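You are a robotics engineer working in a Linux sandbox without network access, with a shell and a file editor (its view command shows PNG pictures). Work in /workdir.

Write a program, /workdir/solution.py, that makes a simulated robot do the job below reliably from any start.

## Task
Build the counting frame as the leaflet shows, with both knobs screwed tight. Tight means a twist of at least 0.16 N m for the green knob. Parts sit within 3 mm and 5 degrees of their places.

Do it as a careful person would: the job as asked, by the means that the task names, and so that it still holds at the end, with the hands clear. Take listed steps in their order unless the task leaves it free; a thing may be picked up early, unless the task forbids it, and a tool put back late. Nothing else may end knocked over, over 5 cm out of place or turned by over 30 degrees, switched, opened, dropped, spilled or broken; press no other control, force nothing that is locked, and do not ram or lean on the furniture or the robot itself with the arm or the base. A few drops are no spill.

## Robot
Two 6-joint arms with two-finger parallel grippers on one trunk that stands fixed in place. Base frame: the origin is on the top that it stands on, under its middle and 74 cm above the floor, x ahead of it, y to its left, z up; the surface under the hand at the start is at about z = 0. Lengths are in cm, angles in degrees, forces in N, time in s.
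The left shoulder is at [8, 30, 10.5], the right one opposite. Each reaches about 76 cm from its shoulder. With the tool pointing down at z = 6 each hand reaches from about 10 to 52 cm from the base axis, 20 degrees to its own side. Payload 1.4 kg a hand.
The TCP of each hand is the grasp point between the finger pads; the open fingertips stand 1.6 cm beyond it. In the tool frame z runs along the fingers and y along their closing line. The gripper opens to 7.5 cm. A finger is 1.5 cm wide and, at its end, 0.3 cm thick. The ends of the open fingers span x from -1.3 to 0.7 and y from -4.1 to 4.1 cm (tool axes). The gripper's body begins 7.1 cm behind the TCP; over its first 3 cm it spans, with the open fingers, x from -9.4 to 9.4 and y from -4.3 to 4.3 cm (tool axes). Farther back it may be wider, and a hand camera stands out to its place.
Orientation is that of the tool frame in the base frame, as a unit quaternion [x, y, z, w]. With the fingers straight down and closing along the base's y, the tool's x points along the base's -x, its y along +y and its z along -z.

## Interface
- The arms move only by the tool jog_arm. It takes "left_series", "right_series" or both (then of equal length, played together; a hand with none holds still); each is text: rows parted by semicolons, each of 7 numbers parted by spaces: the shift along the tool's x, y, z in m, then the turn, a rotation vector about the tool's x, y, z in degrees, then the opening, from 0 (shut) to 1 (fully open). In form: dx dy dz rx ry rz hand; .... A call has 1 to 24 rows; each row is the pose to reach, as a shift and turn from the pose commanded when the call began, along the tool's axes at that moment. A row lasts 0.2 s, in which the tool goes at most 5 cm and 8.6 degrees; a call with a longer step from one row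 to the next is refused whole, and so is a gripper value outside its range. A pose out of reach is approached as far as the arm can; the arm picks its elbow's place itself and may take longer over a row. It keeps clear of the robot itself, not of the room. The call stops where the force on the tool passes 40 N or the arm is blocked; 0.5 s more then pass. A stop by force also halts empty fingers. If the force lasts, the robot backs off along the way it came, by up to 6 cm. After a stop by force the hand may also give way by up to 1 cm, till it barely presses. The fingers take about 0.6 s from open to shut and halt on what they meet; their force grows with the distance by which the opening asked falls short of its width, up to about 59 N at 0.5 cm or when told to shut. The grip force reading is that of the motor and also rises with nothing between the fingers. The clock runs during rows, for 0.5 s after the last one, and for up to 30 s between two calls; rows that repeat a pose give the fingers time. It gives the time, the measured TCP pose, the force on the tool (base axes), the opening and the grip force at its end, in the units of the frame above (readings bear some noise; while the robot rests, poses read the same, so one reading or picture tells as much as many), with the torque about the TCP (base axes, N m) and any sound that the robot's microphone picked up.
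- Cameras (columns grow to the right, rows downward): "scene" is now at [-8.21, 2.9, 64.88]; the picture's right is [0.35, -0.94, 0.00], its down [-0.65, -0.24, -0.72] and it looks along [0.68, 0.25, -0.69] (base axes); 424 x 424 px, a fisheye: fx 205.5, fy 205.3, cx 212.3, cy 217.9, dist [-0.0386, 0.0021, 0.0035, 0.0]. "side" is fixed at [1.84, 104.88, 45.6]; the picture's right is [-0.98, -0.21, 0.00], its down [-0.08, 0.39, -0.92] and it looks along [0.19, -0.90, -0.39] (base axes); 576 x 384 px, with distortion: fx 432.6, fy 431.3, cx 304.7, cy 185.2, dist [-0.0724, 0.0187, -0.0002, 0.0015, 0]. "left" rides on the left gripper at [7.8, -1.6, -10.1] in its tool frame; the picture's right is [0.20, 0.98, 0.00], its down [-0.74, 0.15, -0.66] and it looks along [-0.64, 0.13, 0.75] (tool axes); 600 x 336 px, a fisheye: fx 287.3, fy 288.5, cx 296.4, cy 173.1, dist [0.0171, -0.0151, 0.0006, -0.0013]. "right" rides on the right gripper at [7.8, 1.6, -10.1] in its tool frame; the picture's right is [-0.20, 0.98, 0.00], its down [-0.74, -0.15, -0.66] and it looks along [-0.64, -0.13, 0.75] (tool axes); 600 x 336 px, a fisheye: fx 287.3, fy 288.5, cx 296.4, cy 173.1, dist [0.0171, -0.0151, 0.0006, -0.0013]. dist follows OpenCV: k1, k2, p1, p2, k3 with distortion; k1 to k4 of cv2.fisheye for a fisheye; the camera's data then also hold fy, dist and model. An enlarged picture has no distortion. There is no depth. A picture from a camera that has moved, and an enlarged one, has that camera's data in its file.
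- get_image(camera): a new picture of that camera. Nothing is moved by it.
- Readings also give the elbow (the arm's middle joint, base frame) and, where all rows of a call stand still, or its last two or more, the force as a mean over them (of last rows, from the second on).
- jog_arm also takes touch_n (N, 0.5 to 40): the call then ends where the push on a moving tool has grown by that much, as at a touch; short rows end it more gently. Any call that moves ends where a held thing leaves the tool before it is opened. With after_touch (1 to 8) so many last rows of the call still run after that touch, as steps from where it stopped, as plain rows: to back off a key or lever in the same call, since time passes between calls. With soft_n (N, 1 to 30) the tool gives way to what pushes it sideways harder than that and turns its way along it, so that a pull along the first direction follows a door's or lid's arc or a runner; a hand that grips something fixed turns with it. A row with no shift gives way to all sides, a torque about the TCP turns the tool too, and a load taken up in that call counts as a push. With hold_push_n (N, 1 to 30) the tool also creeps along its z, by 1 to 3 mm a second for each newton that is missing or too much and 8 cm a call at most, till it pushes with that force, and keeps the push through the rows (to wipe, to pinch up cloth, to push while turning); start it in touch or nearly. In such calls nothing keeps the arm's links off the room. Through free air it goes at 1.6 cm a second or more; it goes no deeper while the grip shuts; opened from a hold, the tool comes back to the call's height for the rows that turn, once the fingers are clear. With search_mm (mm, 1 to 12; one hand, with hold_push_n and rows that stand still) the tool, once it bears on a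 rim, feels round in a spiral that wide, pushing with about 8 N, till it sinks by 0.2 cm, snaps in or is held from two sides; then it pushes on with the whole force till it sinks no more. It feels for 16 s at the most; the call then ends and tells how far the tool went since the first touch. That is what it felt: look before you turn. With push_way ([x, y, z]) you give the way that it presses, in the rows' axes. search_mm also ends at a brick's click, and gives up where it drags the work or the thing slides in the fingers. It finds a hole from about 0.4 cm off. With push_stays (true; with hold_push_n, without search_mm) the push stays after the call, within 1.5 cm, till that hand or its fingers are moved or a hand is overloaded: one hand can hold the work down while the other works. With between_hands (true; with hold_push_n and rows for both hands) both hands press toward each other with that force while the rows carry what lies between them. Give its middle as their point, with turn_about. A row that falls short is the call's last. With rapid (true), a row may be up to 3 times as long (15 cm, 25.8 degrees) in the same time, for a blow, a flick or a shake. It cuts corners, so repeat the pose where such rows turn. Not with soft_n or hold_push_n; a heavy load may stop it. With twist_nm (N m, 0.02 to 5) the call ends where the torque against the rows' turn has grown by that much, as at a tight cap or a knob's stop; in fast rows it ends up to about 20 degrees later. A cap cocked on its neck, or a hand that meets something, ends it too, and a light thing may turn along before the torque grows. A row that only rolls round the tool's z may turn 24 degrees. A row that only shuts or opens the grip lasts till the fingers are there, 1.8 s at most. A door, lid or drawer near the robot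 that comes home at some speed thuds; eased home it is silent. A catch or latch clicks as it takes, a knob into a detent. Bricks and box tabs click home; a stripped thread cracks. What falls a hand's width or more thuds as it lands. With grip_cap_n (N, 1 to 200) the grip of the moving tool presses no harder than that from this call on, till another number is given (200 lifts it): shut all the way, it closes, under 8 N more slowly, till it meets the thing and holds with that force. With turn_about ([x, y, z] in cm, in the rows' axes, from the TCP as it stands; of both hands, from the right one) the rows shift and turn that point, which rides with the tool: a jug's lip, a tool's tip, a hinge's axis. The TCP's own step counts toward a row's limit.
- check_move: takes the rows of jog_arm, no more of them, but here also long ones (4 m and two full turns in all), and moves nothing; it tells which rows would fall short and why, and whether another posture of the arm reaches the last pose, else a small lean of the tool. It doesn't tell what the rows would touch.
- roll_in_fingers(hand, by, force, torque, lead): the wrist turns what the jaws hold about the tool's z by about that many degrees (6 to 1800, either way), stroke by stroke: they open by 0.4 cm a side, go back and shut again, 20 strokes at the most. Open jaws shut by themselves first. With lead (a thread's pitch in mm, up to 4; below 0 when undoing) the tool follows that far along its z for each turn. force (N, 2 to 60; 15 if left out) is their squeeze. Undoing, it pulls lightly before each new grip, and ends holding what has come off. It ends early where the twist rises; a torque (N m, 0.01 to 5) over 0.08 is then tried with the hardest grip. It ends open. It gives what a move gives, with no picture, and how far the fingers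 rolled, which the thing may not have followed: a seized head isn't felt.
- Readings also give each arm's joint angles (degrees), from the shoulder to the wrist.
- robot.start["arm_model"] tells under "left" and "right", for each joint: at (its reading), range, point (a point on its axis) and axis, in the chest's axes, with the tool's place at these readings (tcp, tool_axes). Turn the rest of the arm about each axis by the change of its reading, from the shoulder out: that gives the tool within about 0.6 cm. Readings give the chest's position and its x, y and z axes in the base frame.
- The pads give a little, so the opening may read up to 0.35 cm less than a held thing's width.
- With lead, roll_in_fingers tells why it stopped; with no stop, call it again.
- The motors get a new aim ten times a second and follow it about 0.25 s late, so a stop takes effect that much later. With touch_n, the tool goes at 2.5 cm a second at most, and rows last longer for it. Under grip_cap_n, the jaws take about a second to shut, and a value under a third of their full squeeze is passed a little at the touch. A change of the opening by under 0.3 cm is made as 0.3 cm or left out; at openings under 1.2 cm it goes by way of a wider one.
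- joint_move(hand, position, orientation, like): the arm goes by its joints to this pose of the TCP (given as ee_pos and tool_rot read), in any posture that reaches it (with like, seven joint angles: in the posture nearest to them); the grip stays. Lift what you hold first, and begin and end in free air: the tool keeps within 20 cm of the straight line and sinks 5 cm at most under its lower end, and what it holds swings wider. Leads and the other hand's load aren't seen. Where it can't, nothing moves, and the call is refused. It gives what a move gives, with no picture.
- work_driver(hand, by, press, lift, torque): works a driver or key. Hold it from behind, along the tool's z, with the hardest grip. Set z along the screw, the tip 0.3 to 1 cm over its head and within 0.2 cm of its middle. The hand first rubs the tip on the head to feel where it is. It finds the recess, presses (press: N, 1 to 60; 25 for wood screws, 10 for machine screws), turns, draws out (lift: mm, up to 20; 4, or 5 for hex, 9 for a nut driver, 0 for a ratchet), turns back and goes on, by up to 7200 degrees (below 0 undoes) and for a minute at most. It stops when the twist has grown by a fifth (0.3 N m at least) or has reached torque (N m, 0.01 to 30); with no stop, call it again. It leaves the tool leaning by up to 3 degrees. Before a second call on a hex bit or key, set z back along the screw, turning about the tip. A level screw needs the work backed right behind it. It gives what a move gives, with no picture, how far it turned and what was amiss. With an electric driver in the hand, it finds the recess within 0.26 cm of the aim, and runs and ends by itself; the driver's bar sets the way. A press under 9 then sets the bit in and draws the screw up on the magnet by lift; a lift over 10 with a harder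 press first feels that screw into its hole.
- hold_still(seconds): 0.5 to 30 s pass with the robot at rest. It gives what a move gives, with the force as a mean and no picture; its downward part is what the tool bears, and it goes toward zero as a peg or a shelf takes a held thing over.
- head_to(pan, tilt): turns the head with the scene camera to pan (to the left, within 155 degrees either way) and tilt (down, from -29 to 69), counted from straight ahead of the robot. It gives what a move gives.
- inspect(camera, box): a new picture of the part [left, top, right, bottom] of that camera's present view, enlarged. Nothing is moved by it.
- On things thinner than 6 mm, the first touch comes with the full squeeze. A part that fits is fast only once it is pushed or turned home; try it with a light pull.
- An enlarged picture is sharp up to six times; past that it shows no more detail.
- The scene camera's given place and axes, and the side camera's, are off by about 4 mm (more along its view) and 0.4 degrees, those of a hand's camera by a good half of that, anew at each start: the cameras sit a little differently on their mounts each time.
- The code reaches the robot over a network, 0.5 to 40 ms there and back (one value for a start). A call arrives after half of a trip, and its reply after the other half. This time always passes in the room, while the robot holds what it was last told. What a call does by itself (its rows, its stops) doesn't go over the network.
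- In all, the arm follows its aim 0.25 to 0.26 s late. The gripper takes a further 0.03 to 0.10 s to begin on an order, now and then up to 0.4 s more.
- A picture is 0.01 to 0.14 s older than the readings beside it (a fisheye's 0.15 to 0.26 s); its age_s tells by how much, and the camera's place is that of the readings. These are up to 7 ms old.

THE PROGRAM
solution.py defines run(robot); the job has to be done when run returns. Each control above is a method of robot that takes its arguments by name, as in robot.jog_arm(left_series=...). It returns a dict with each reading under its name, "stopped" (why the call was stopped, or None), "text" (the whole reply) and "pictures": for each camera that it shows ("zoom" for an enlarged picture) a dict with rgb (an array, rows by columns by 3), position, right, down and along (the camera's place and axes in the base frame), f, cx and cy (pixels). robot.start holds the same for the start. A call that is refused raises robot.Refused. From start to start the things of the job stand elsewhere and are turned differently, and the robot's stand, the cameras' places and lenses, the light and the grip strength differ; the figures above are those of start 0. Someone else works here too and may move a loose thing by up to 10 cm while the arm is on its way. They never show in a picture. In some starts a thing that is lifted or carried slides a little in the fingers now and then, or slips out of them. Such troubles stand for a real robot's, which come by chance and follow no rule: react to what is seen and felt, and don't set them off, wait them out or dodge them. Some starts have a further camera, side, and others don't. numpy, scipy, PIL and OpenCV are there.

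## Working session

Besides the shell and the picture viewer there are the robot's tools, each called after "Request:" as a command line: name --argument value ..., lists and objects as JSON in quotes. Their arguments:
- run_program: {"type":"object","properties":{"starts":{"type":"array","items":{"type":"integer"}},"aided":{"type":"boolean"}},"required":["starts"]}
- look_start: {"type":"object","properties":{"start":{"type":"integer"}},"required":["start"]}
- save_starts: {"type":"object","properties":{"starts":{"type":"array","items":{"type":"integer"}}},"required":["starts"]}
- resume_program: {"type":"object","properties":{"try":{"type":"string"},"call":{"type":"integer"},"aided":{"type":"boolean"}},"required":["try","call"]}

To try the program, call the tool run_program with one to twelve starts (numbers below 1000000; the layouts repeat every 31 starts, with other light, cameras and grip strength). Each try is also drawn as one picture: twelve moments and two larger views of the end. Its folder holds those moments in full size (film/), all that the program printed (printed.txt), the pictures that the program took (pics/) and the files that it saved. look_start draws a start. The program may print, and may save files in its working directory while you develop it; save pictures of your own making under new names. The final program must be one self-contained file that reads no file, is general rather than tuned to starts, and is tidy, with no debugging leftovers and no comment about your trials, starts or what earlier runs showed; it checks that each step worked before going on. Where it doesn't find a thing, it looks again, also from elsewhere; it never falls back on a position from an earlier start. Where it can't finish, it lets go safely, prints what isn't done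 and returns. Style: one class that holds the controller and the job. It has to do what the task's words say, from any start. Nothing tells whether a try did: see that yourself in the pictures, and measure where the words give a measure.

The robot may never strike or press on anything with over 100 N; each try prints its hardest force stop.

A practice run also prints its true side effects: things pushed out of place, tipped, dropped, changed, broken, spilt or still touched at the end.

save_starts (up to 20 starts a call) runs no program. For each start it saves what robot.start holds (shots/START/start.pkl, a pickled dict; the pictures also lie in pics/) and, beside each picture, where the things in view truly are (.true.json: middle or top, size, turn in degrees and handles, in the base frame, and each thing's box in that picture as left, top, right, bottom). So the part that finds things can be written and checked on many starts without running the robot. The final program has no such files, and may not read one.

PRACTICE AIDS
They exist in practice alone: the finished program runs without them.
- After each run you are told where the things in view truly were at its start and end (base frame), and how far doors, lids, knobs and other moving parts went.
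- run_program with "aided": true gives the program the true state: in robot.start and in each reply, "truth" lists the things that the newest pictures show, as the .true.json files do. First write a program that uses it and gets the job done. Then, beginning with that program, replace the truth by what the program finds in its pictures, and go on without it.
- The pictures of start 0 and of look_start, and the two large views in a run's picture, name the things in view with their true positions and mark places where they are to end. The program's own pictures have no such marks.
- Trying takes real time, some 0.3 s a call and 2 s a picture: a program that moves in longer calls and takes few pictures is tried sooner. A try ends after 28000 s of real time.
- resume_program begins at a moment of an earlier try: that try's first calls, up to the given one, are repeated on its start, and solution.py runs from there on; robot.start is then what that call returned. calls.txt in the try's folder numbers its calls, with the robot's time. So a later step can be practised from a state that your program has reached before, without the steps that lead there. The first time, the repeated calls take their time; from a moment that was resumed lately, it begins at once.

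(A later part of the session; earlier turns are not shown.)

Request:
run_program --starts '[353,354,355,356,357,358,359,360,361,362,363,364]'

```text
start 353: the program ran to its end; ended at 1578 s after 924 calls; force stops 0; side effects: none; picture: runs/055_start353/film.png
truly, at the start (base frame, cm): counting frame base middle [20.5, 13.1, 9.3], turned -43.0 degrees; wooden rod middle [25.0, -14.0, 8.5], turned -61.0 degrees; wooden rod middle [27.2, -17.9, 8.5], turned -61.0 degrees; wooden rod middle [29.4, -21.8, 8.5], turned -61.0 degrees; red wooden bead middle [26.4, 41.0, 1.8], turned -83.0 degrees; red wooden bead middle [20.8, 33.9, 1.8], turned -83.0 degrees; yellow wooden bead middle [19.3, 46.6, 1.8], turned -83.0 degrees; yellow wooden bead middle [33.5, 35.4, 1.8], turned -83.0 degrees; yellow wooden bead middle [25.6, 47.3, 1.8], turned -83.0 degrees; blue wooden bead middle [20.0, 40.2, 1.8], turned -83.0 degrees; blue wooden bead middle [27.1, 34.6, 1.8], turned -83.0 degrees; blue wooden bead middle [32.0, 48.1, 1.8], turned -83.0 degrees; blue wooden bead middle [32.7, 41.7, 1.8], turned -83.0 degrees; top rail middle [40.3, 15.0, 0.9], turned -82.0 degrees; green knob middle [18.4, -2.6, 1.2], turned -173.0 degrees; green knob middle [17.5, -13.2, 1.2], turned 173.0 degrees
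truly, at the end (base frame, cm): counting frame base middle [22.4, 13.8, 9.3], turned -52.0 degrees; wooden rod middle [25.5, 9.9, 8.7], turned -64.0 degrees; wooden rod middle [22.5, 13.8, 8.7], turned -22.0 degrees; wooden rod middle [19.4, 17.8, 8.7], turned -22.0 degrees; red wooden bead middle [19.4, 17.8, 4.1], turned 178.0 degrees; red wooden bead middle [19.4, 17.7, 6.7], turned 131.0 degrees; yellow wooden bead middle [22.5, 13.8, 9.3], turned 149.0 degrees; yellow wooden bead middle [22.5, 13.8, 4.1], turned -153.0 degrees; yellow wooden bead middle [22.5, 13.8, 6.7], turned -165.0 degrees; blue wooden bead middle [25.5, 9.8, 11.9], turned 148.0 degrees; blue wooden bead middle [25.5, 9.8, 9.3], turned -165.0 degrees; blue wooden bead middle [25.5, 9.9, 6.7], turned -164.0 degrees; blue wooden bead middle [25.5, 9.9, 4.1], turned -165.0 degrees; top rail middle [22.4, 13.8, 16.7], turned -52.0 degrees; green knob middle [16.4, 21.6, 18.7], turned -140.0 degrees; green knob middle [28.5, 6.1, 18.7], turned 147.0 degrees
The counting frame is built.

start 354: the program ran to its end; ended at 1674 s after 1005 calls; force stops 0; side effects: none; picture: runs/055_start354/film.png
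truly, at the start (base frame, cm): counting frame base middle [15.1, -8.0, 9.3], turned -146.0 degrees; wooden rod middle [31.9, -36.1, 8.5], turned -90.0 degrees; wooden rod middle [31.9, -40.6, 8.5], turned -90.0 degrees; wooden rod middle [31.9, -45.1, 8.5], turned -90.0 degrees; red wooden bead middle [28.0, 13.6, 1.8], turned -93.0 degrees; red wooden bead middle [21.3, 7.5, 1.8], turned -93.0 degrees; yellow wooden bead middle [22.0, 20.3, 1.8], turned -93.0 degrees; yellow wooden bead middle [34.1, 6.9, 1.8], turned -93.0 degrees; yellow wooden bead middle [28.4, 20.0, 1.8], turned -93.0 degrees; blue wooden bead middle [21.6, 13.9, 1.8], turned -93.0 degrees; blue wooden bead middle [27.7, 7.2, 1.8], turned -93.0 degrees; blue wooden bead middle [34.7, 19.7, 1.8], turned -93.0 degrees; blue wooden bead middle [34.4, 13.3, 1.8], turned -93.0 degrees; top rail middle [39.6, -12.4, 0.9], turned 71.0 degrees; green knob middle [13.5, -37.5, 1.2], turned 124.0 degrees; green knob middle [43.3, -36.8, 1.2], turned 162.0 degrees
truly, at the end (base frame, cm): counting frame base middle [15.4, -8.1, 9.3], turned -149.0 degrees; wooden rod middle [19.7, -5.6, 8.7], turned -28.0 degrees; wooden rod middle [15.4, -8.1, 8.7], turned -11.0 degrees; wooden rod middle [11.1, -10.7, 8.7], turned -13.0 degrees; red wooden bead middle [19.6, -5.5, 6.7], turned -95.0 degrees; red wooden bead middle [19.6, -5.5, 4.1], turned -95.0 degrees; yellow wooden bead middle [15.4, -8.1, 4.1], turned -111.0 degrees; yellow wooden bead middle [15.4, -8.2, 9.3], turned -59.0 degrees; yellow wooden bead middle [15.4, -8.2, 6.7], turned -95.0 degrees; blue wooden bead middle [11.2, -10.7, 6.7], turned -111.0 degrees; blue wooden bead middle [11.1, -10.7, 4.1], turned -155.0 degrees; blue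 wooden bead middle [11.1, -10.7, 9.3], turned 176.0 degrees; blue wooden bead middle [11.1, -10.7, 11.9], turned -93.0 degrees; top rail middle [15.3, -8.1, 16.7], turned 31.0 degrees; green knob middle [7.0, -13.2, 18.7], turned 106.0 degrees; green knob middle [23.8, -3.1, 18.7], turned -123.0 degrees
Setback: the blue 2 has been moved.
The counting frame is built.

start 355: the program ran to its end; ended at 1671 s after 946 calls; force stops 0; side effects: none; picture: runs/055_start355/film.png
truly, at the start (base frame, cm): counting frame base middle [21.8, 18.7, 9.3], turned -178.0 degrees; wooden rod middle [30.5, -13.4, 8.5], turned -99.0 degrees; wooden rod middle [29.8, -17.9, 8.5], turned -99.0 degrees; wooden rod middle [29.0, -21.9, 8.5], turned -100.0 degrees; red wooden bead middle [25.3, 43.7, 1.8], turned -81.0 degrees; red wooden bead middle [20.0, 36.3, 1.8], turned -81.0 degrees; yellow wooden bead middle [18.0, 49.0, 1.8], turned -81.0 degrees; yellow wooden bead middle [32.7, 38.4, 1.8], turned -81.0 degrees; yellow wooden bead middle [24.3, 50.0, 1.8], turned -81.0 degrees; blue wooden bead middle [19.0, 42.6, 1.8], turned -81.0 degrees; blue wooden bead middle [26.3, 37.3, 1.8], turned -81.0 degrees; blue wooden bead middle [30.6, 51.0, 1.8], turned -81.0 degrees; blue wooden bead middle [31.7, 44.7, 1.8], turned -81.0 degrees; top rail middle [41.3, 11.9, 0.9], turned 73.0 degrees; green knob middle [10.9, 4.7, 1.2], turned -120.0 degrees; green knob middle [30.7, 9.5, 1.2], turned -166.0 degrees
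truly, at the end (base frame, cm): counting frame base middle [22.0, 19.5, 9.3], turned -180.0 degrees; wooden rod middle [27.0, 19.5, 8.7], turned -70.0 degrees; wooden rod middle [17.0, 19.4, 8.7], turned -34.0 degrees; wooden rod middle [22.0, 19.5, 8.7], turned -72.0 degrees; red wooden bead middle [27.0, 19.5, 4.1], turned -157.0 degrees; red wooden bead middle [26.9, 19.5, 6.7], turned 146.0 degrees; yellow wooden bead middle [22.1, 19.4, 9.3], turned 156.0 degrees; yellow wooden bead middle [22.1, 19.4, 4.1], turned -127.0 degrees; yellow wooden bead middle [22.1, 19.4, 6.7], turned -142.0 degrees; blue wooden bead middle [17.1, 19.4, 11.9], turned 156.0 degrees; blue wooden bead middle [17.1, 19.4, 9.3], turned -168.0 degrees; blue wooden bead middle [17.1, 19.4, 6.7], turned -158.0 degrees; blue wooden bead middle [17.0, 19.4, 4.1], turned -142.0 degrees; top rail middle [22.0, 19.4, 16.7], turned -180.0 degrees; green knob middle [12.2, 19.5, 18.7], turned -144.0 degrees; green knob middle [31.8, 19.5, 18.7], turned -152.0 degrees
The counting frame is built.

start 356: the program ran to its end; ended at 1563 s after 899 calls; force stops 0; side effects: none; picture: runs/055_start356/film.png
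truly, at the start (base frame, cm): counting frame base middle [21.0, -6.1, 9.3], turned 179.0 degrees; wooden rod middle [42.7, -16.2, 8.5], turned -92.0 degrees; wooden rod middle [42.6, -20.7, 8.5], turned -92.0 degrees; wooden rod middle [42.5, -25.2, 8.5], turned -92.0 degrees; red wooden bead middle [27.9, 35.0, 1.8], turned -100.0 degrees; red wooden bead middle [20.5, 29.8, 1.8], turned -100.0 degrees; yellow wooden bead middle [22.7, 42.4, 1.8], turned -100.0 degrees; yellow wooden bead middle [33.1, 27.6, 1.8], turned -100.0 degrees; yellow wooden bead middle [29.0, 41.3, 1.8], turned -100.0 degrees; blue wooden bead middle [21.6, 36.1, 1.8], turned -100.0 degrees; blue wooden bead middle [26.8, 28.7, 1.8], turned -100.0 degrees; blue wooden bead middle [35.3, 40.3, 1.8], turned -100.0 degrees; blue wooden bead middle [34.2, 33.9, 1.8], turned -100.0 degrees; top rail middle [33.6, 10.5, 0.9], turned -172.0 degrees; green knob middle [39.0, -2.9, 1.2], turned -121.0 degrees; green knob middle [32.7, -26.2, 1.2], turned -168.0 degrees
truly, at the end (base frame, cm): counting frame base middle [21.1, -6.6, 9.3], turned -180.0 degrees; wooden rod middle [26.1, -6.5, 8.7], turned -46.0 degrees; wooden rod middle [21.1, -6.6, 8.7], turned -16.0 degrees; wooden rod middle [16.1, -6.6, 8.7], turned -12.0 degrees; red wooden bead middle [26.1, -6.5, 4.1], turned 173.0 degrees; red wooden bead middle [26.0, -6.5, 6.7], turned -157.0 degrees; yellow wooden bead middle [21.1, -6.6, 9.3], turned 110.0 degrees; yellow wooden bead middle [21.0, -6.5, 4.1], turned -146.0 degrees; yellow wooden bead middle [21.1, -6.6, 6.7], turned -167.0 degrees; blue wooden bead middle [16.1, -6.7, 11.9], turned 97.0 degrees; blue wooden bead middle [16.1, -6.6, 9.3], turned 132.0 degrees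; blue wooden bead middle [16.2, -6.6, 6.7], turned 156.0 degrees; blue wooden bead middle [16.1, -6.6, 4.1], turned 157.0 degrees; top rail middle [21.0, -6.6, 16.7], turned -180.0 degrees; green knob middle [11.3, -6.6, 18.7], turned -101.0 degrees; green knob middle [30.9, -6.5, 18.7], turned -101.0 degrees
The counting frame is built.

start 357: the program ran to its end; ended at 1588 s after 918 calls; force stops 0; side effects: none; picture: runs/055_start357/film.png
truly, at the start (base frame, cm): counting frame base middle [28.1, -16.9, 9.3], turned -3.0 degrees; wooden rod middle [30.9, -39.0, 8.5], turned -89.0 degrees; wooden rod middle [31.0, -43.5, 8.5], turned -89.0 degrees; wooden rod middle [31.0, -47.9, 8.5], turned -89.0 degrees; red wooden bead middle [22.0, 6.2, 1.8], turned -81.0 degrees; red wooden bead middle [16.7, -1.1, 1.8], turned -81.0 degrees; yellow wooden bead middle [14.7, 11.5, 1.8], turned -81.0 degrees; yellow wooden bead middle [29.3, 0.9, 1.8], turned -81.0 degrees; yellow wooden bead middle [21.0, 12.5, 1.8], turned -81.0 degrees; blue wooden bead middle [15.7, 5.2, 1.8], turned -81.0 degrees; blue wooden bead middle [23.0, -0.1, 1.8], turned -81.0 degrees; blue wooden bead middle [27.3, 13.5, 1.8], turned -81.0 degrees; blue wooden bead middle [28.3, 7.2, 1.8], turned -81.0 degrees; top rail middle [40.8, -36.7, 0.9], turned -97.0 degrees; green knob middle [51.2, -40.6, 1.2], turned 12.0 degrees; green knob middle [15.8, -25.4, 1.2], turned 102.0 degrees
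truly, at the end (base frame, cm): counting frame base middle [28.8, -15.6, 9.3], turned -10.0 degrees; wooden rod middle [28.8, -15.6, 8.7], turned -66.0 degrees; wooden rod middle [33.7, -16.4, 8.7], turned -53.0 degrees; wooden rod middle [23.8, -14.8, 8.7], turned -8.0 degrees; red wooden bead middle [23.9, -14.7, 6.7], turned -149.0 degrees; red wooden bead middle [23.9, -14.7, 4.1], turned -148.0 degrees; yellow wooden bead middle [28.8, -15.6, 4.1], turned -133.0 degrees; yellow wooden bead middle [28.8, -15.6, 9.3], turned -87.0 degrees; yellow wooden bead middle [28.7, -15.5, 6.7], turned -133.0 degrees; blue wooden bead middle [33.7, -16.4, 9.3], turned -104.0 degrees; blue wooden bead middle [33.7, -16.4, 4.1], turned -119.0 degrees; blue wooden bead middle [33.7, -16.4, 11.9], turned -119.0 degrees; blue wooden bead middle [33.7, -16.4, 6.7], turned -119.0 degrees; top rail middle [28.8, -15.6, 16.7], turned -10.0 degrees; green knob middle [19.1, -13.9, 18.7], turned 47.0 degrees; green knob middle [38.4, -17.2, 18.7], turned -128.0 degrees
Setback: the blue 4 is not where it was.
The counting frame is built.

start 358: the program ran to its end; ended at 1651 s after 956 calls; force stops 0; side effects: none; picture: runs/055_start358/film.png
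truly, at the start (base frame, cm): counting frame base middle [10.0, -13.4, 9.3], turned 180.0 degrees; wooden rod middle [38.9, -22.5, 8.5], turned -111.0 degrees; wooden rod middle [37.3, -26.7, 8.5], turned -111.0 degrees; wooden rod middle [35.6, -30.9, 8.5], turned -111.0 degrees; red wooden bead middle [35.2, 35.4, 1.8], turned -113.0 degrees; red wooden bead middle [26.8, 32.0, 1.8], turned -113.0 degrees; yellow wooden bead middle [31.8, 43.8, 1.8], turned -113.0 degrees; yellow wooden bead middle [38.5, 27.0, 1.8], turned -113.0 degrees; yellow wooden bead middle [37.7, 41.3, 1.8], turned -113.0 degrees; blue wooden bead middle [29.3, 37.9, 1.8], turned -113.0 degrees; blue wooden bead middle [32.6, 29.5, 1.8], turned -113.0 degrees; blue wooden bead middle [43.6, 38.7, 1.8], turned -113.0 degrees; blue wooden bead middle [41.0, 32.8, 1.8], turned -113.0 degrees; top rail middle [28.2, -5.2, 0.9], turned -83.0 degrees; green knob middle [40.0, 7.4, 1.2], turned -59.0 degrees; green knob middle [18.0, -26.9, 1.2], turned -146.0 degrees
truly, at the end (base frame, cm): counting frame base middle [12.6, -7.3, 9.3], turned -153.0 degrees; wooden rod middle [17.1, -5.1, 8.7], turned -53.0 degrees; wooden rod middle [12.6, -7.3, 8.7], turned -38.0 degrees; wooden rod middle [8.2, -9.6, 8.7], turned -53.0 degrees; red wooden bead middle [17.1, -5.0, 6.7], turned -168.0 degrees; red wooden bead middle [17.1, -5.1, 4.1], turned 152.0 degrees; yellow wooden bead middle [12.7, -7.4, 6.7], turned 125.0 degrees; yellow wooden bead middle [12.7, -7.4, 9.3], turned 169.0 degrees; yellow wooden bead middle [12.7, -7.4, 4.1], turned 171.0 degrees; blue wooden bead middle [8.2, -9.6, 6.7], turned 108.0 degrees; blue wooden bead middle [8.2, -9.6, 4.1], turned 140.0 degrees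; blue wooden bead middle [8.3, -9.5, 11.9], turned 124.0 degrees; blue wooden bead middle [8.3, -9.5, 9.3], turned 124.0 degrees; top rail middle [12.7, -7.3, 16.7], turned -153.0 degrees; green knob middle [21.4, -2.9, 18.7], turned -38.0 degrees; green knob middle [3.9, -11.8, 18.7], turned -158.0 degrees
The counting frame is built.

start 359: the program ran to its end; ended at 1579 s after 894 calls; force stops 0; side effects: none; picture: runs/055_start359/film.png
truly, at the start (base frame, cm): counting frame base middle [23.1, 3.3, 9.3], turned 11.0 degrees; wooden rod middle [27.0, -9.5, 8.5], turned -67.0 degrees; wooden rod middle [28.8, -13.7, 8.5], turned -67.0 degrees; wooden rod middle [30.5, -17.8, 8.5], turned -67.0 degrees; red wooden bead middle [28.9, 45.7, 1.8], turned -98.0 degrees; red wooden bead middle [21.7, 40.2, 1.8], turned -98.0 degrees; yellow wooden bead middle [23.4, 52.9, 1.8], turned -98.0 degrees; yellow wooden bead middle [34.4, 38.5, 1.8], turned -98.0 degrees; yellow wooden bead middle [29.7, 52.1, 1.8], turned -98.0 degrees; blue wooden bead middle [22.5, 46.6, 1.8], turned -98.0 degrees; blue wooden bead middle [28.0, 39.4, 1.8], turned -98.0 degrees; blue wooden bead middle [36.1, 51.2, 1.8], turned -98.0 degrees; blue wooden bead middle [35.2, 44.9, 1.8], turned -98.0 degrees; top rail middle [42.2, 4.8, 0.9], turned 93.0 degrees; green knob middle [29.8, 26.9, 1.2], turned -77.0 degrees; green knob middle [26.1, 18.7, 1.2], turned -106.0 degrees
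truly, at the end (base frame, cm): counting frame base middle [22.8, 4.9, 9.3], turned 3.0 degrees; wooden rod middle [17.8, 4.6, 8.7], turned -95.0 degrees; wooden rod middle [22.8, 4.9, 8.7], turned -97.0 degrees; wooden rod middle [27.8, 5.2, 8.7], turned -61.0 degrees; red wooden bead middle [17.8, 4.6, 4.1], turned 133.0 degrees; red wooden bead middle [17.8, 4.6, 6.7], turned 100.0 degrees; yellow wooden bead middle [22.8, 4.8, 6.7], turned 135.0 degrees; yellow wooden bead middle [22.8, 4.8, 9.3], turned -178.0 degrees; yellow wooden bead middle [22.8, 4.8, 4.1], turned 164.0 degrees; blue wooden bead middle [27.7, 5.1, 11.9], turned 155.0 degrees; blue wooden bead middle [27.8, 5.1, 4.1], turned 179.0 degrees; blue wooden bead middle [27.7, 5.1, 9.3], turned -167.0 degrees; blue wooden bead middle [27.7, 5.1, 6.7], turned -171.0 degrees; top rail middle [22.8, 4.9, 16.7], turned 3.0 degrees; green knob middle [32.6, 5.4, 18.7], turned -46.0 degrees; green knob middle [13.0, 4.4, 18.7], turned -108.0 degrees
Setback: the knob 1 is not where it was.
The counting frame is built.

start 360: the program ran to its end; ended at 1580 s after 906 calls; force stops 0; side effects: none; picture: runs/055_start360/film.png
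truly, at the start (base frame, cm): counting frame base middle [28.5, -3.9, 9.3], turned -79.0 degrees; wooden rod middle [46.5, -26.7, 8.5], turned -73.0 degrees; wooden rod middle [47.8, -31.0, 8.5], turned -73.0 degrees; wooden rod middle [49.1, -35.9, 8.5], turned -61.0 degrees; red wooden bead middle [32.0, 26.4, 1.8], turned -72.0 degrees; red wooden bead middle [27.8, 18.3, 1.8], turned -72.0 degrees; yellow wooden bead middle [23.9, 30.5, 1.8], turned -72.0 degrees; yellow wooden bead middle [40.0, 22.3, 1.8], turned -72.0 degrees; yellow wooden bead middle [30.0, 32.5, 1.8], turned -72.0 degrees; blue wooden bead middle [25.9, 24.4, 1.8], turned -72.0 degrees; blue wooden bead middle [33.9, 20.3, 1.8], turned -72.0 degrees; blue wooden bead middle [36.1, 34.5, 1.8], turned -72.0 degrees; blue wooden bead middle [38.0, 28.4, 1.8], turned -72.0 degrees; top rail middle [38.2, -7.3, 0.9], turned -90.0 degrees; green knob middle [44.5, -10.6, 1.2], turned 121.0 degrees; green knob middle [17.7, -11.3, 1.2], turned -124.0 degrees
truly, at the end (base frame, cm): counting frame base middle [27.7, -4.0, 9.3], turned -82.0 degrees; wooden rod middle [28.4, -8.9, 8.7], turned 8.0 degrees; wooden rod middle [27.0, 1.0, 8.7], turned -1.0 degrees; wooden rod middle [27.7, -4.0, 8.7], turned -24.0 degrees; red wooden bead middle [26.9, 1.0, 6.7], turned -135.0 degrees; red wooden bead middle [27.0, 1.0, 4.1], turned -79.0 degrees; yellow wooden bead middle [27.7, -3.9, 9.3], turned -92.0 degrees; yellow wooden bead middle [27.7, -4.0, 6.7], turned -136.0 degrees; yellow wooden bead middle [27.8, -4.0, 4.1], turned -147.0 degrees; blue wooden bead middle [28.3, -8.9, 11.9], turned -152.0 degrees; blue wooden bead middle [28.3, -8.9, 4.1], turned -122.0 degrees; blue wooden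 bead middle [28.3, -8.9, 6.7], turned -136.0 degrees; blue wooden bead middle [28.3, -8.9, 9.3], turned -136.0 degrees; top rail middle [27.7, -4.0, 16.7], turned -82.0 degrees; green knob middle [29.0, -13.7, 18.7], turned 131.0 degrees; green knob middle [26.4, 5.7, 18.7], turned -98.0 degrees
The counting frame is built.

start 361: the program ran to its end; ended at 1697 s after 993 calls; force stops 0; side effects: none; picture: runs/055_start361/film.png
truly, at the start (base frame, cm): counting frame base middle [24.1, -9.0, 9.3], turned -92.0 degrees; wooden rod middle [41.0, -31.3, 8.5], turned -95.0 degrees; wooden rod middle [40.6, -35.8, 8.5], turned -95.0 degrees; wooden rod middle [40.2, -40.2, 8.5], turned -95.0 degrees; red wooden bead middle [27.5, 26.9, 1.8], turned -125.0 degrees; red wooden bead middle [18.6, 25.4, 1.8], turned -125.0 degrees; yellow wooden bead middle [26.0, 35.9, 1.8], turned -125.0 degrees; yellow wooden bead middle [29.0, 18.0, 1.8], turned -125.0 degrees; yellow wooden bead middle [31.2, 32.1, 1.8], turned -125.0 degrees; blue wooden bead middle [22.3, 30.6, 1.8], turned -125.0 degrees; blue wooden bead middle [23.8, 21.7, 1.8], turned -125.0 degrees; blue wooden bead middle [36.4, 28.4, 1.8], turned -125.0 degrees; blue wooden bead middle [32.7, 23.2, 1.8], turned -125.0 degrees; top rail middle [37.9, -11.0, 0.9], turned 62.0 degrees; green knob middle [31.3, -28.6, 1.2], turned -42.0 degrees; green knob middle [22.0, -27.8, 1.2], turned 110.0 degrees
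truly, at the end (base frame, cm): counting frame base middle [22.6, -9.0, 9.3], turned -100.0 degrees; wooden rod middle [22.6, -9.0, 8.7], turned -30.0 degrees; wooden rod middle [21.7, -13.9, 8.7], turned -31.0 degrees; wooden rod middle [23.5, -4.1, 8.7], turned -31.0 degrees; red wooden bead middle [23.6, -4.1, 6.7], turned 136.0 degrees; red wooden bead middle [23.6, -4.1, 4.1], turned -130.0 degrees; yellow wooden bead middle [22.5, -8.9, 6.7], turned 129.0 degrees; yellow wooden bead middle [22.6, -8.9, 9.3], turned -145.0 degrees; yellow wooden bead middle [22.6, -9.0, 4.1], turned -178.0 degrees; blue wooden bead middle [21.6, -13.9, 11.9], turned 95.0 degrees; blue wooden bead middle [21.7, -13.9, 4.1], turned -149.0 degrees; blue wooden bead middle [21.6, -13.9, 9.3], turned 152.0 degrees; blue wooden bead middle [21.6, -13.9, 6.7], turned 152.0 degrees; top rail middle [22.6, -9.0, 16.7], turned 80.0 degrees; green knob middle [24.4, 0.6, 18.7], turned 11.0 degrees; green knob middle [20.8, -18.6, 18.7], turned 57.0 degrees
The counting frame is built.

start 362: the program ran to its end; ended at 1490 s after 852 calls; force stops 0; side effects: none; picture: runs/055_start362/film.png
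truly, at the start (base frame, cm): counting frame base middle [24.5, 8.9, 9.3], turned 153.0 degrees; wooden rod middle [38.5, -9.8, 8.5], turned -109.0 degrees; wooden rod middle [37.0, -14.0, 8.5], turned -109.0 degrees; wooden rod middle [35.6, -18.3, 8.5], turned -109.0 degrees; red wooden bead middle [29.4, 44.1, 1.8], turned -75.0 degrees; red wooden bead middle [24.9, 36.2, 1.8], turned -75.0 degrees; yellow wooden bead middle [21.5, 48.6, 1.8], turned -75.0 degrees; yellow wooden bead middle [37.3, 39.6, 1.8], turned -75.0 degrees; yellow wooden bead middle [27.7, 50.3, 1.8], turned -75.0 degrees; blue wooden bead middle [23.2, 42.4, 1.8], turned -75.0 degrees; blue wooden bead middle [31.1, 37.9, 1.8], turned -75.0 degrees; blue wooden bead middle [33.9, 52.0, 1.8], turned -75.0 degrees; blue wooden bead middle [35.6, 45.8, 1.8], turned -75.0 degrees; top rail middle [41.7, 14.2, 0.9], turned 81.0 degrees; green knob middle [6.3, -10.0, 1.2], turned 65.0 degrees; green knob middle [47.4, -6.3, 1.2], turned 156.0 degrees
truly, at the end (base frame, cm): counting frame base middle [25.8, 10.0, 9.3], turned 145.0 degrees; wooden rod middle [21.7, 12.8, 8.7], turned -91.0 degrees; wooden rod middle [29.9, 7.2, 8.7], turned -130.0 degrees; wooden rod middle [25.8, 10.0, 8.7], turned -69.0 degrees; red wooden bead middle [29.9, 7.2, 4.1], turned -169.0 degrees; red wooden bead middle [29.9, 7.2, 6.7], turned 176.0 degrees; yellow wooden bead middle [25.8, 10.0, 6.7], turned 171.0 degrees; yellow wooden bead middle [25.8, 9.9, 9.3], turned -143.0 degrees; yellow wooden bead middle [25.8, 9.9, 4.1], turned -158.0 degrees; blue wooden bead middle [21.6, 12.8, 11.9], turned 170.0 degrees; blue wooden bead middle [21.7, 12.8, 4.1], turned -142.0 degrees; blue wooden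 bead middle [21.8, 12.8, 9.3], turned -173.0 degrees; blue wooden bead middle [21.7, 12.7, 6.7], turned -159.0 degrees; top rail middle [25.8, 10.0, 16.7], turned 145.0 degrees; green knob middle [17.7, 15.5, 18.7], turned 91.0 degrees; green knob middle [33.8, 4.4, 18.7], turned 151.0 degrees
The counting frame is built.

start 363: the program ran to its end; ended at 1422 s after 833 calls; force stops 0; side effects: none; picture: runs/055_start363/film.png
truly, at the start (base frame, cm): counting frame base middle [30.2, 13.4, 9.3], turned 175.0 degrees; wooden rod middle [42.9, -10.0, 8.5], turned -101.0 degrees; wooden rod middle [42.1, -14.5, 8.5], turned -101.0 degrees; wooden rod middle [41.2, -18.9, 8.5], turned -101.0 degrees; red wooden bead middle [37.3, 33.9, 1.8], turned -94.0 degrees; red wooden bead middle [30.4, 28.0, 1.8], turned -94.0 degrees; yellow wooden bead middle [31.3, 40.7, 1.8], turned -94.0 degrees; yellow wooden bead middle [43.2, 27.1, 1.8], turned -94.0 degrees; yellow wooden bead middle [37.7, 40.3, 1.8], turned -94.0 degrees; blue wooden bead middle [30.9, 34.4, 1.8], turned -94.0 degrees; blue wooden bead middle [36.8, 27.5, 1.8], turned -94.0 degrees; blue wooden bead middle [44.1, 39.8, 1.8], turned -94.0 degrees; blue wooden bead middle [43.6, 33.5, 1.8], turned -94.0 degrees; top rail middle [15.1, -7.2, 0.9], turned -103.0 degrees; green knob middle [33.7, -18.5, 1.2], turned 112.0 degrees; green knob middle [32.8, 4.1, 1.2], turned -57.0 degrees
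truly, at the end (base frame, cm): counting frame base middle [30.8, 14.5, 9.3], turned 163.0 degrees; wooden rod middle [35.6, 13.1, 8.7], turned -86.0 degrees; wooden rod middle [26.0, 16.0, 8.7], turned -61.0 degrees; wooden rod middle [30.8, 14.5, 8.7], turned -118.0 degrees; red wooden bead middle [35.6, 13.1, 4.1], turned -137.0 degrees; red wooden bead middle [35.6, 13.0, 6.7], turned -152.0 degrees; yellow wooden bead middle [30.9, 14.5, 9.3], turned -166.0 degrees; yellow wooden bead middle [30.9, 14.5, 6.7], turned -137.0 degrees; yellow wooden bead middle [30.9, 14.5, 4.1], turned -151.0 degrees; blue wooden bead middle [26.1, 16.0, 6.7], turned -154.0 degrees; blue wooden bead middle [26.1, 16.0, 4.1], turned -118.0 degrees; blue wooden bead middle [26.1, 15.9, 11.9], turned -152.0 degrees; blue wooden bead middle [26.1, 15.9, 9.3], turned -152.0 degrees; top rail middle [30.9, 14.5, 16.7], turned -17.0 degrees; green knob middle [40.2, 11.7, 18.7], turned 134.0 degrees; green knob middle [21.4, 17.4, 18.7], turned -109.0 degrees
The counting frame is built.

start 364: the program ran to its end; ended at 1680 s after 959 calls; force stops 0; side effects: none; picture: runs/055_start364/film.png
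truly, at the start (base frame, cm): counting frame base middle [20.8, 8.1, 9.3], turned 169.0 degrees; wooden rod middle [28.5, -11.3, 8.5], turned -79.0 degrees; wooden rod middle [29.3, -15.7, 8.5], turned -79.0 degrees; wooden rod middle [30.2, -20.1, 8.5], turned -79.0 degrees; red wooden bead middle [28.5, 29.5, 1.8], turned -87.0 degrees; red wooden bead middle [22.5, 22.7, 1.8], turned -87.0 degrees; yellow wooden bead middle [21.8, 35.5, 1.8], turned -87.0 degrees; yellow wooden bead middle [35.2, 23.4, 1.8], turned -87.0 degrees; yellow wooden bead middle [28.2, 35.9, 1.8], turned -87.0 degrees; blue wooden bead middle [22.1, 29.1, 1.8], turned -87.0 degrees; blue wooden bead middle [28.8, 23.1, 1.8], turned -87.0 degrees; blue wooden bead middle [34.6, 36.2, 1.8], turned -87.0 degrees; blue wooden bead middle [34.9, 29.8, 1.8], turned -87.0 degrees; top rail middle [39.7, -6.9, 0.9], turned -93.0 degrees; green knob middle [12.2, -6.5, 1.2], turned -58.0 degrees; green knob middle [32.4, -38.5, 1.2], turned -139.0 degrees
truly, at the end (base frame, cm): counting frame base middle [21.7, 9.2, 9.3], turned 161.0 degrees; wooden rod middle [26.4, 7.6, 8.7], turned -68.0 degrees; wooden rod middle [21.7, 9.2, 8.7], turned -25.0 degrees; wooden rod middle [16.9, 10.8, 8.7], turned -24.0 degrees; red wooden bead middle [26.5, 7.6, 4.1], turned -157.0 degrees; red wooden bead middle [26.3, 7.6, 6.7], turned -156.0 degrees; yellow wooden bead middle [21.7, 9.2, 9.3], turned 149.0 degrees; yellow wooden bead middle [21.7, 9.1, 4.1], turned -154.0 degrees; yellow wooden bead middle [21.6, 9.2, 6.7], turned 175.0 degrees; blue wooden bead middle [16.9, 10.9, 11.9], turned -94.0 degrees; blue wooden bead middle [17.0, 10.8, 4.1], turned -139.0 degrees; blue wooden bead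 middle [16.9, 10.9, 9.3], turned -155.0 degrees; blue wooden bead middle [17.0, 10.8, 6.7], turned -139.0 degrees; top rail middle [21.6, 9.3, 16.7], turned -19.0 degrees; green knob middle [30.9, 6.1, 18.7], turned -21.0 degrees; green knob middle [12.4, 12.4, 18.7], turned -47.0 degrees
The counting frame is built.
```

```bash
cd /workdir && cmp solution.py candidate_055.py && echo same && wc -l solution.py && python3 -c "import ast;ast.parse(open('solution.py').read());print('parses')" && grep -nE "open\(|np\.load|imread|pickle|truth|\.json" solution.py | head; sed -n 1,60p solution.py
```

```text
same
2083 solution.py
parses
"""Builds the counting frame: three rods, nine beads, the top rail and two knobs.

One Kalman filter holds the poses of all parts together with the errors of the
arms and cameras. It is fed with the parts' outlines as the cameras see them,
and every grip and fit is steered by it.

Lengths are in cm, angles in degrees, and poses are 4 x 4 matrices.
"""
from itertools import permutations, product

import cv2
import numpy as np
from scipy.sparse.csgraph import shortest_path
from scipy.spatial import ConvexHull
from scipy.spatial.transform import Rotation

HANDS = ('left', 'right')
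JOINTS = [0, 1, 3, 4, 5, 6]             # the entries of a joint reading that move
UP = np.array([0.0, 0.0, 1.0])
FULL_OPENING = 7.5
SHOULDER = np.eye(6)[1]                 # the joint that lifts and lowers the whole arm
JOINT_MARGIN = np.array([4, 4, 4, 3.5, 8, 4])
SEAT = np.array([-0.25, 0.0, 0.9])      # where on the pads a part is held, in the tool's frame
PLAY = np.array([0.2, 0.15, 0.12, 0.15, 0.2, 0.25])     # by which a joint may differ from its reading from move to move
STIFFNESS = np.array([80, 80, 80, 10, 10, 10])          # of the joints, in N m to the radian
DELAY = np.array([0, 0, 0, 0.42, 0.42, 0.42])           # the rows by which the wrist follows later than the arm
FREE = np.inf
PARKED = np.array([-140.0, 15, 62, 80, 90, 0])          # swung back, out of the head's view of the table
WAITING = np.array([-65.0, 0, 62, 84, 90, 0])           # swung aside with a part, but still over the table
LOOKOUTS = np.array([[-70, -25, 35, 45, 60, -105], [70, 35, 95, 76, 120, 105]])     # the range of postures to look from
SLIDE = np.array([0.4, 0.03, 0.4, 0.5, 4, 0.5])     # by which a part may slide and turn between the pads
NUDGE = np.array([1.2, 1.2, 0, 0, 0, 4])            # by which a thing may have been pushed and still be followed
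CREEP = [0.1, 0.1, 0, 0, 0, 0.4]        # by which the base moves as it is worked on
LIFT = 3.2                              # by which a part is lifted clear of where it stood
HOVER = 1.8                             # the height over its mate to which a part is brought
POISE = 1.3                             # and that at which it is lined up
BODY_BALLS = 19                         # of the balls that cover a hand, the first so many cover all but its fingers
CHART_STEP = 0.25                       # cm to a pixel on a plan of the table
LIMBS = ((0, 0, 1, 3.5), (1, 1, 1, 5.8), (1, 2, 8, 3.8), (2, 3, 8, 3.6), (3, 4, 3, 3.8))    # joints, balls, radius
MAST = np.array([(-0.6 - 0.13 * z, 0, z, 3.4) for z in range(11, 50, 3)])      # as balls

# The parts. The base's x runs from the "2" hole to the "4" hole, with the digits on its -y side.
PLATE_TOP = 2.8
HOLE_FLOOR = 0.7
POST_X = 9.8
POST_TOP = 15.8
STUD_TOP = 18.6
ROD_LENGTH = 16.0
HOLDER_FLOOR = 0.5
HOLDER_TOP = 2.5
TRAY_FLOOR = 0.5
BEAD_HEIGHT = 2.6
BEAD_RADIUS = 1.6
THREADED = 1.7                          # how far a bead is led down its rod
RAIL_HEIGHT = 1.7
RAIL_WIDTH = 3.2
KNOB_HEIGHT = 2.4
BASE_WEIGHT = 3.0                       # N
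FRAME_WEIGHT = 4.5
THREAD_PITCH = 0.1
```

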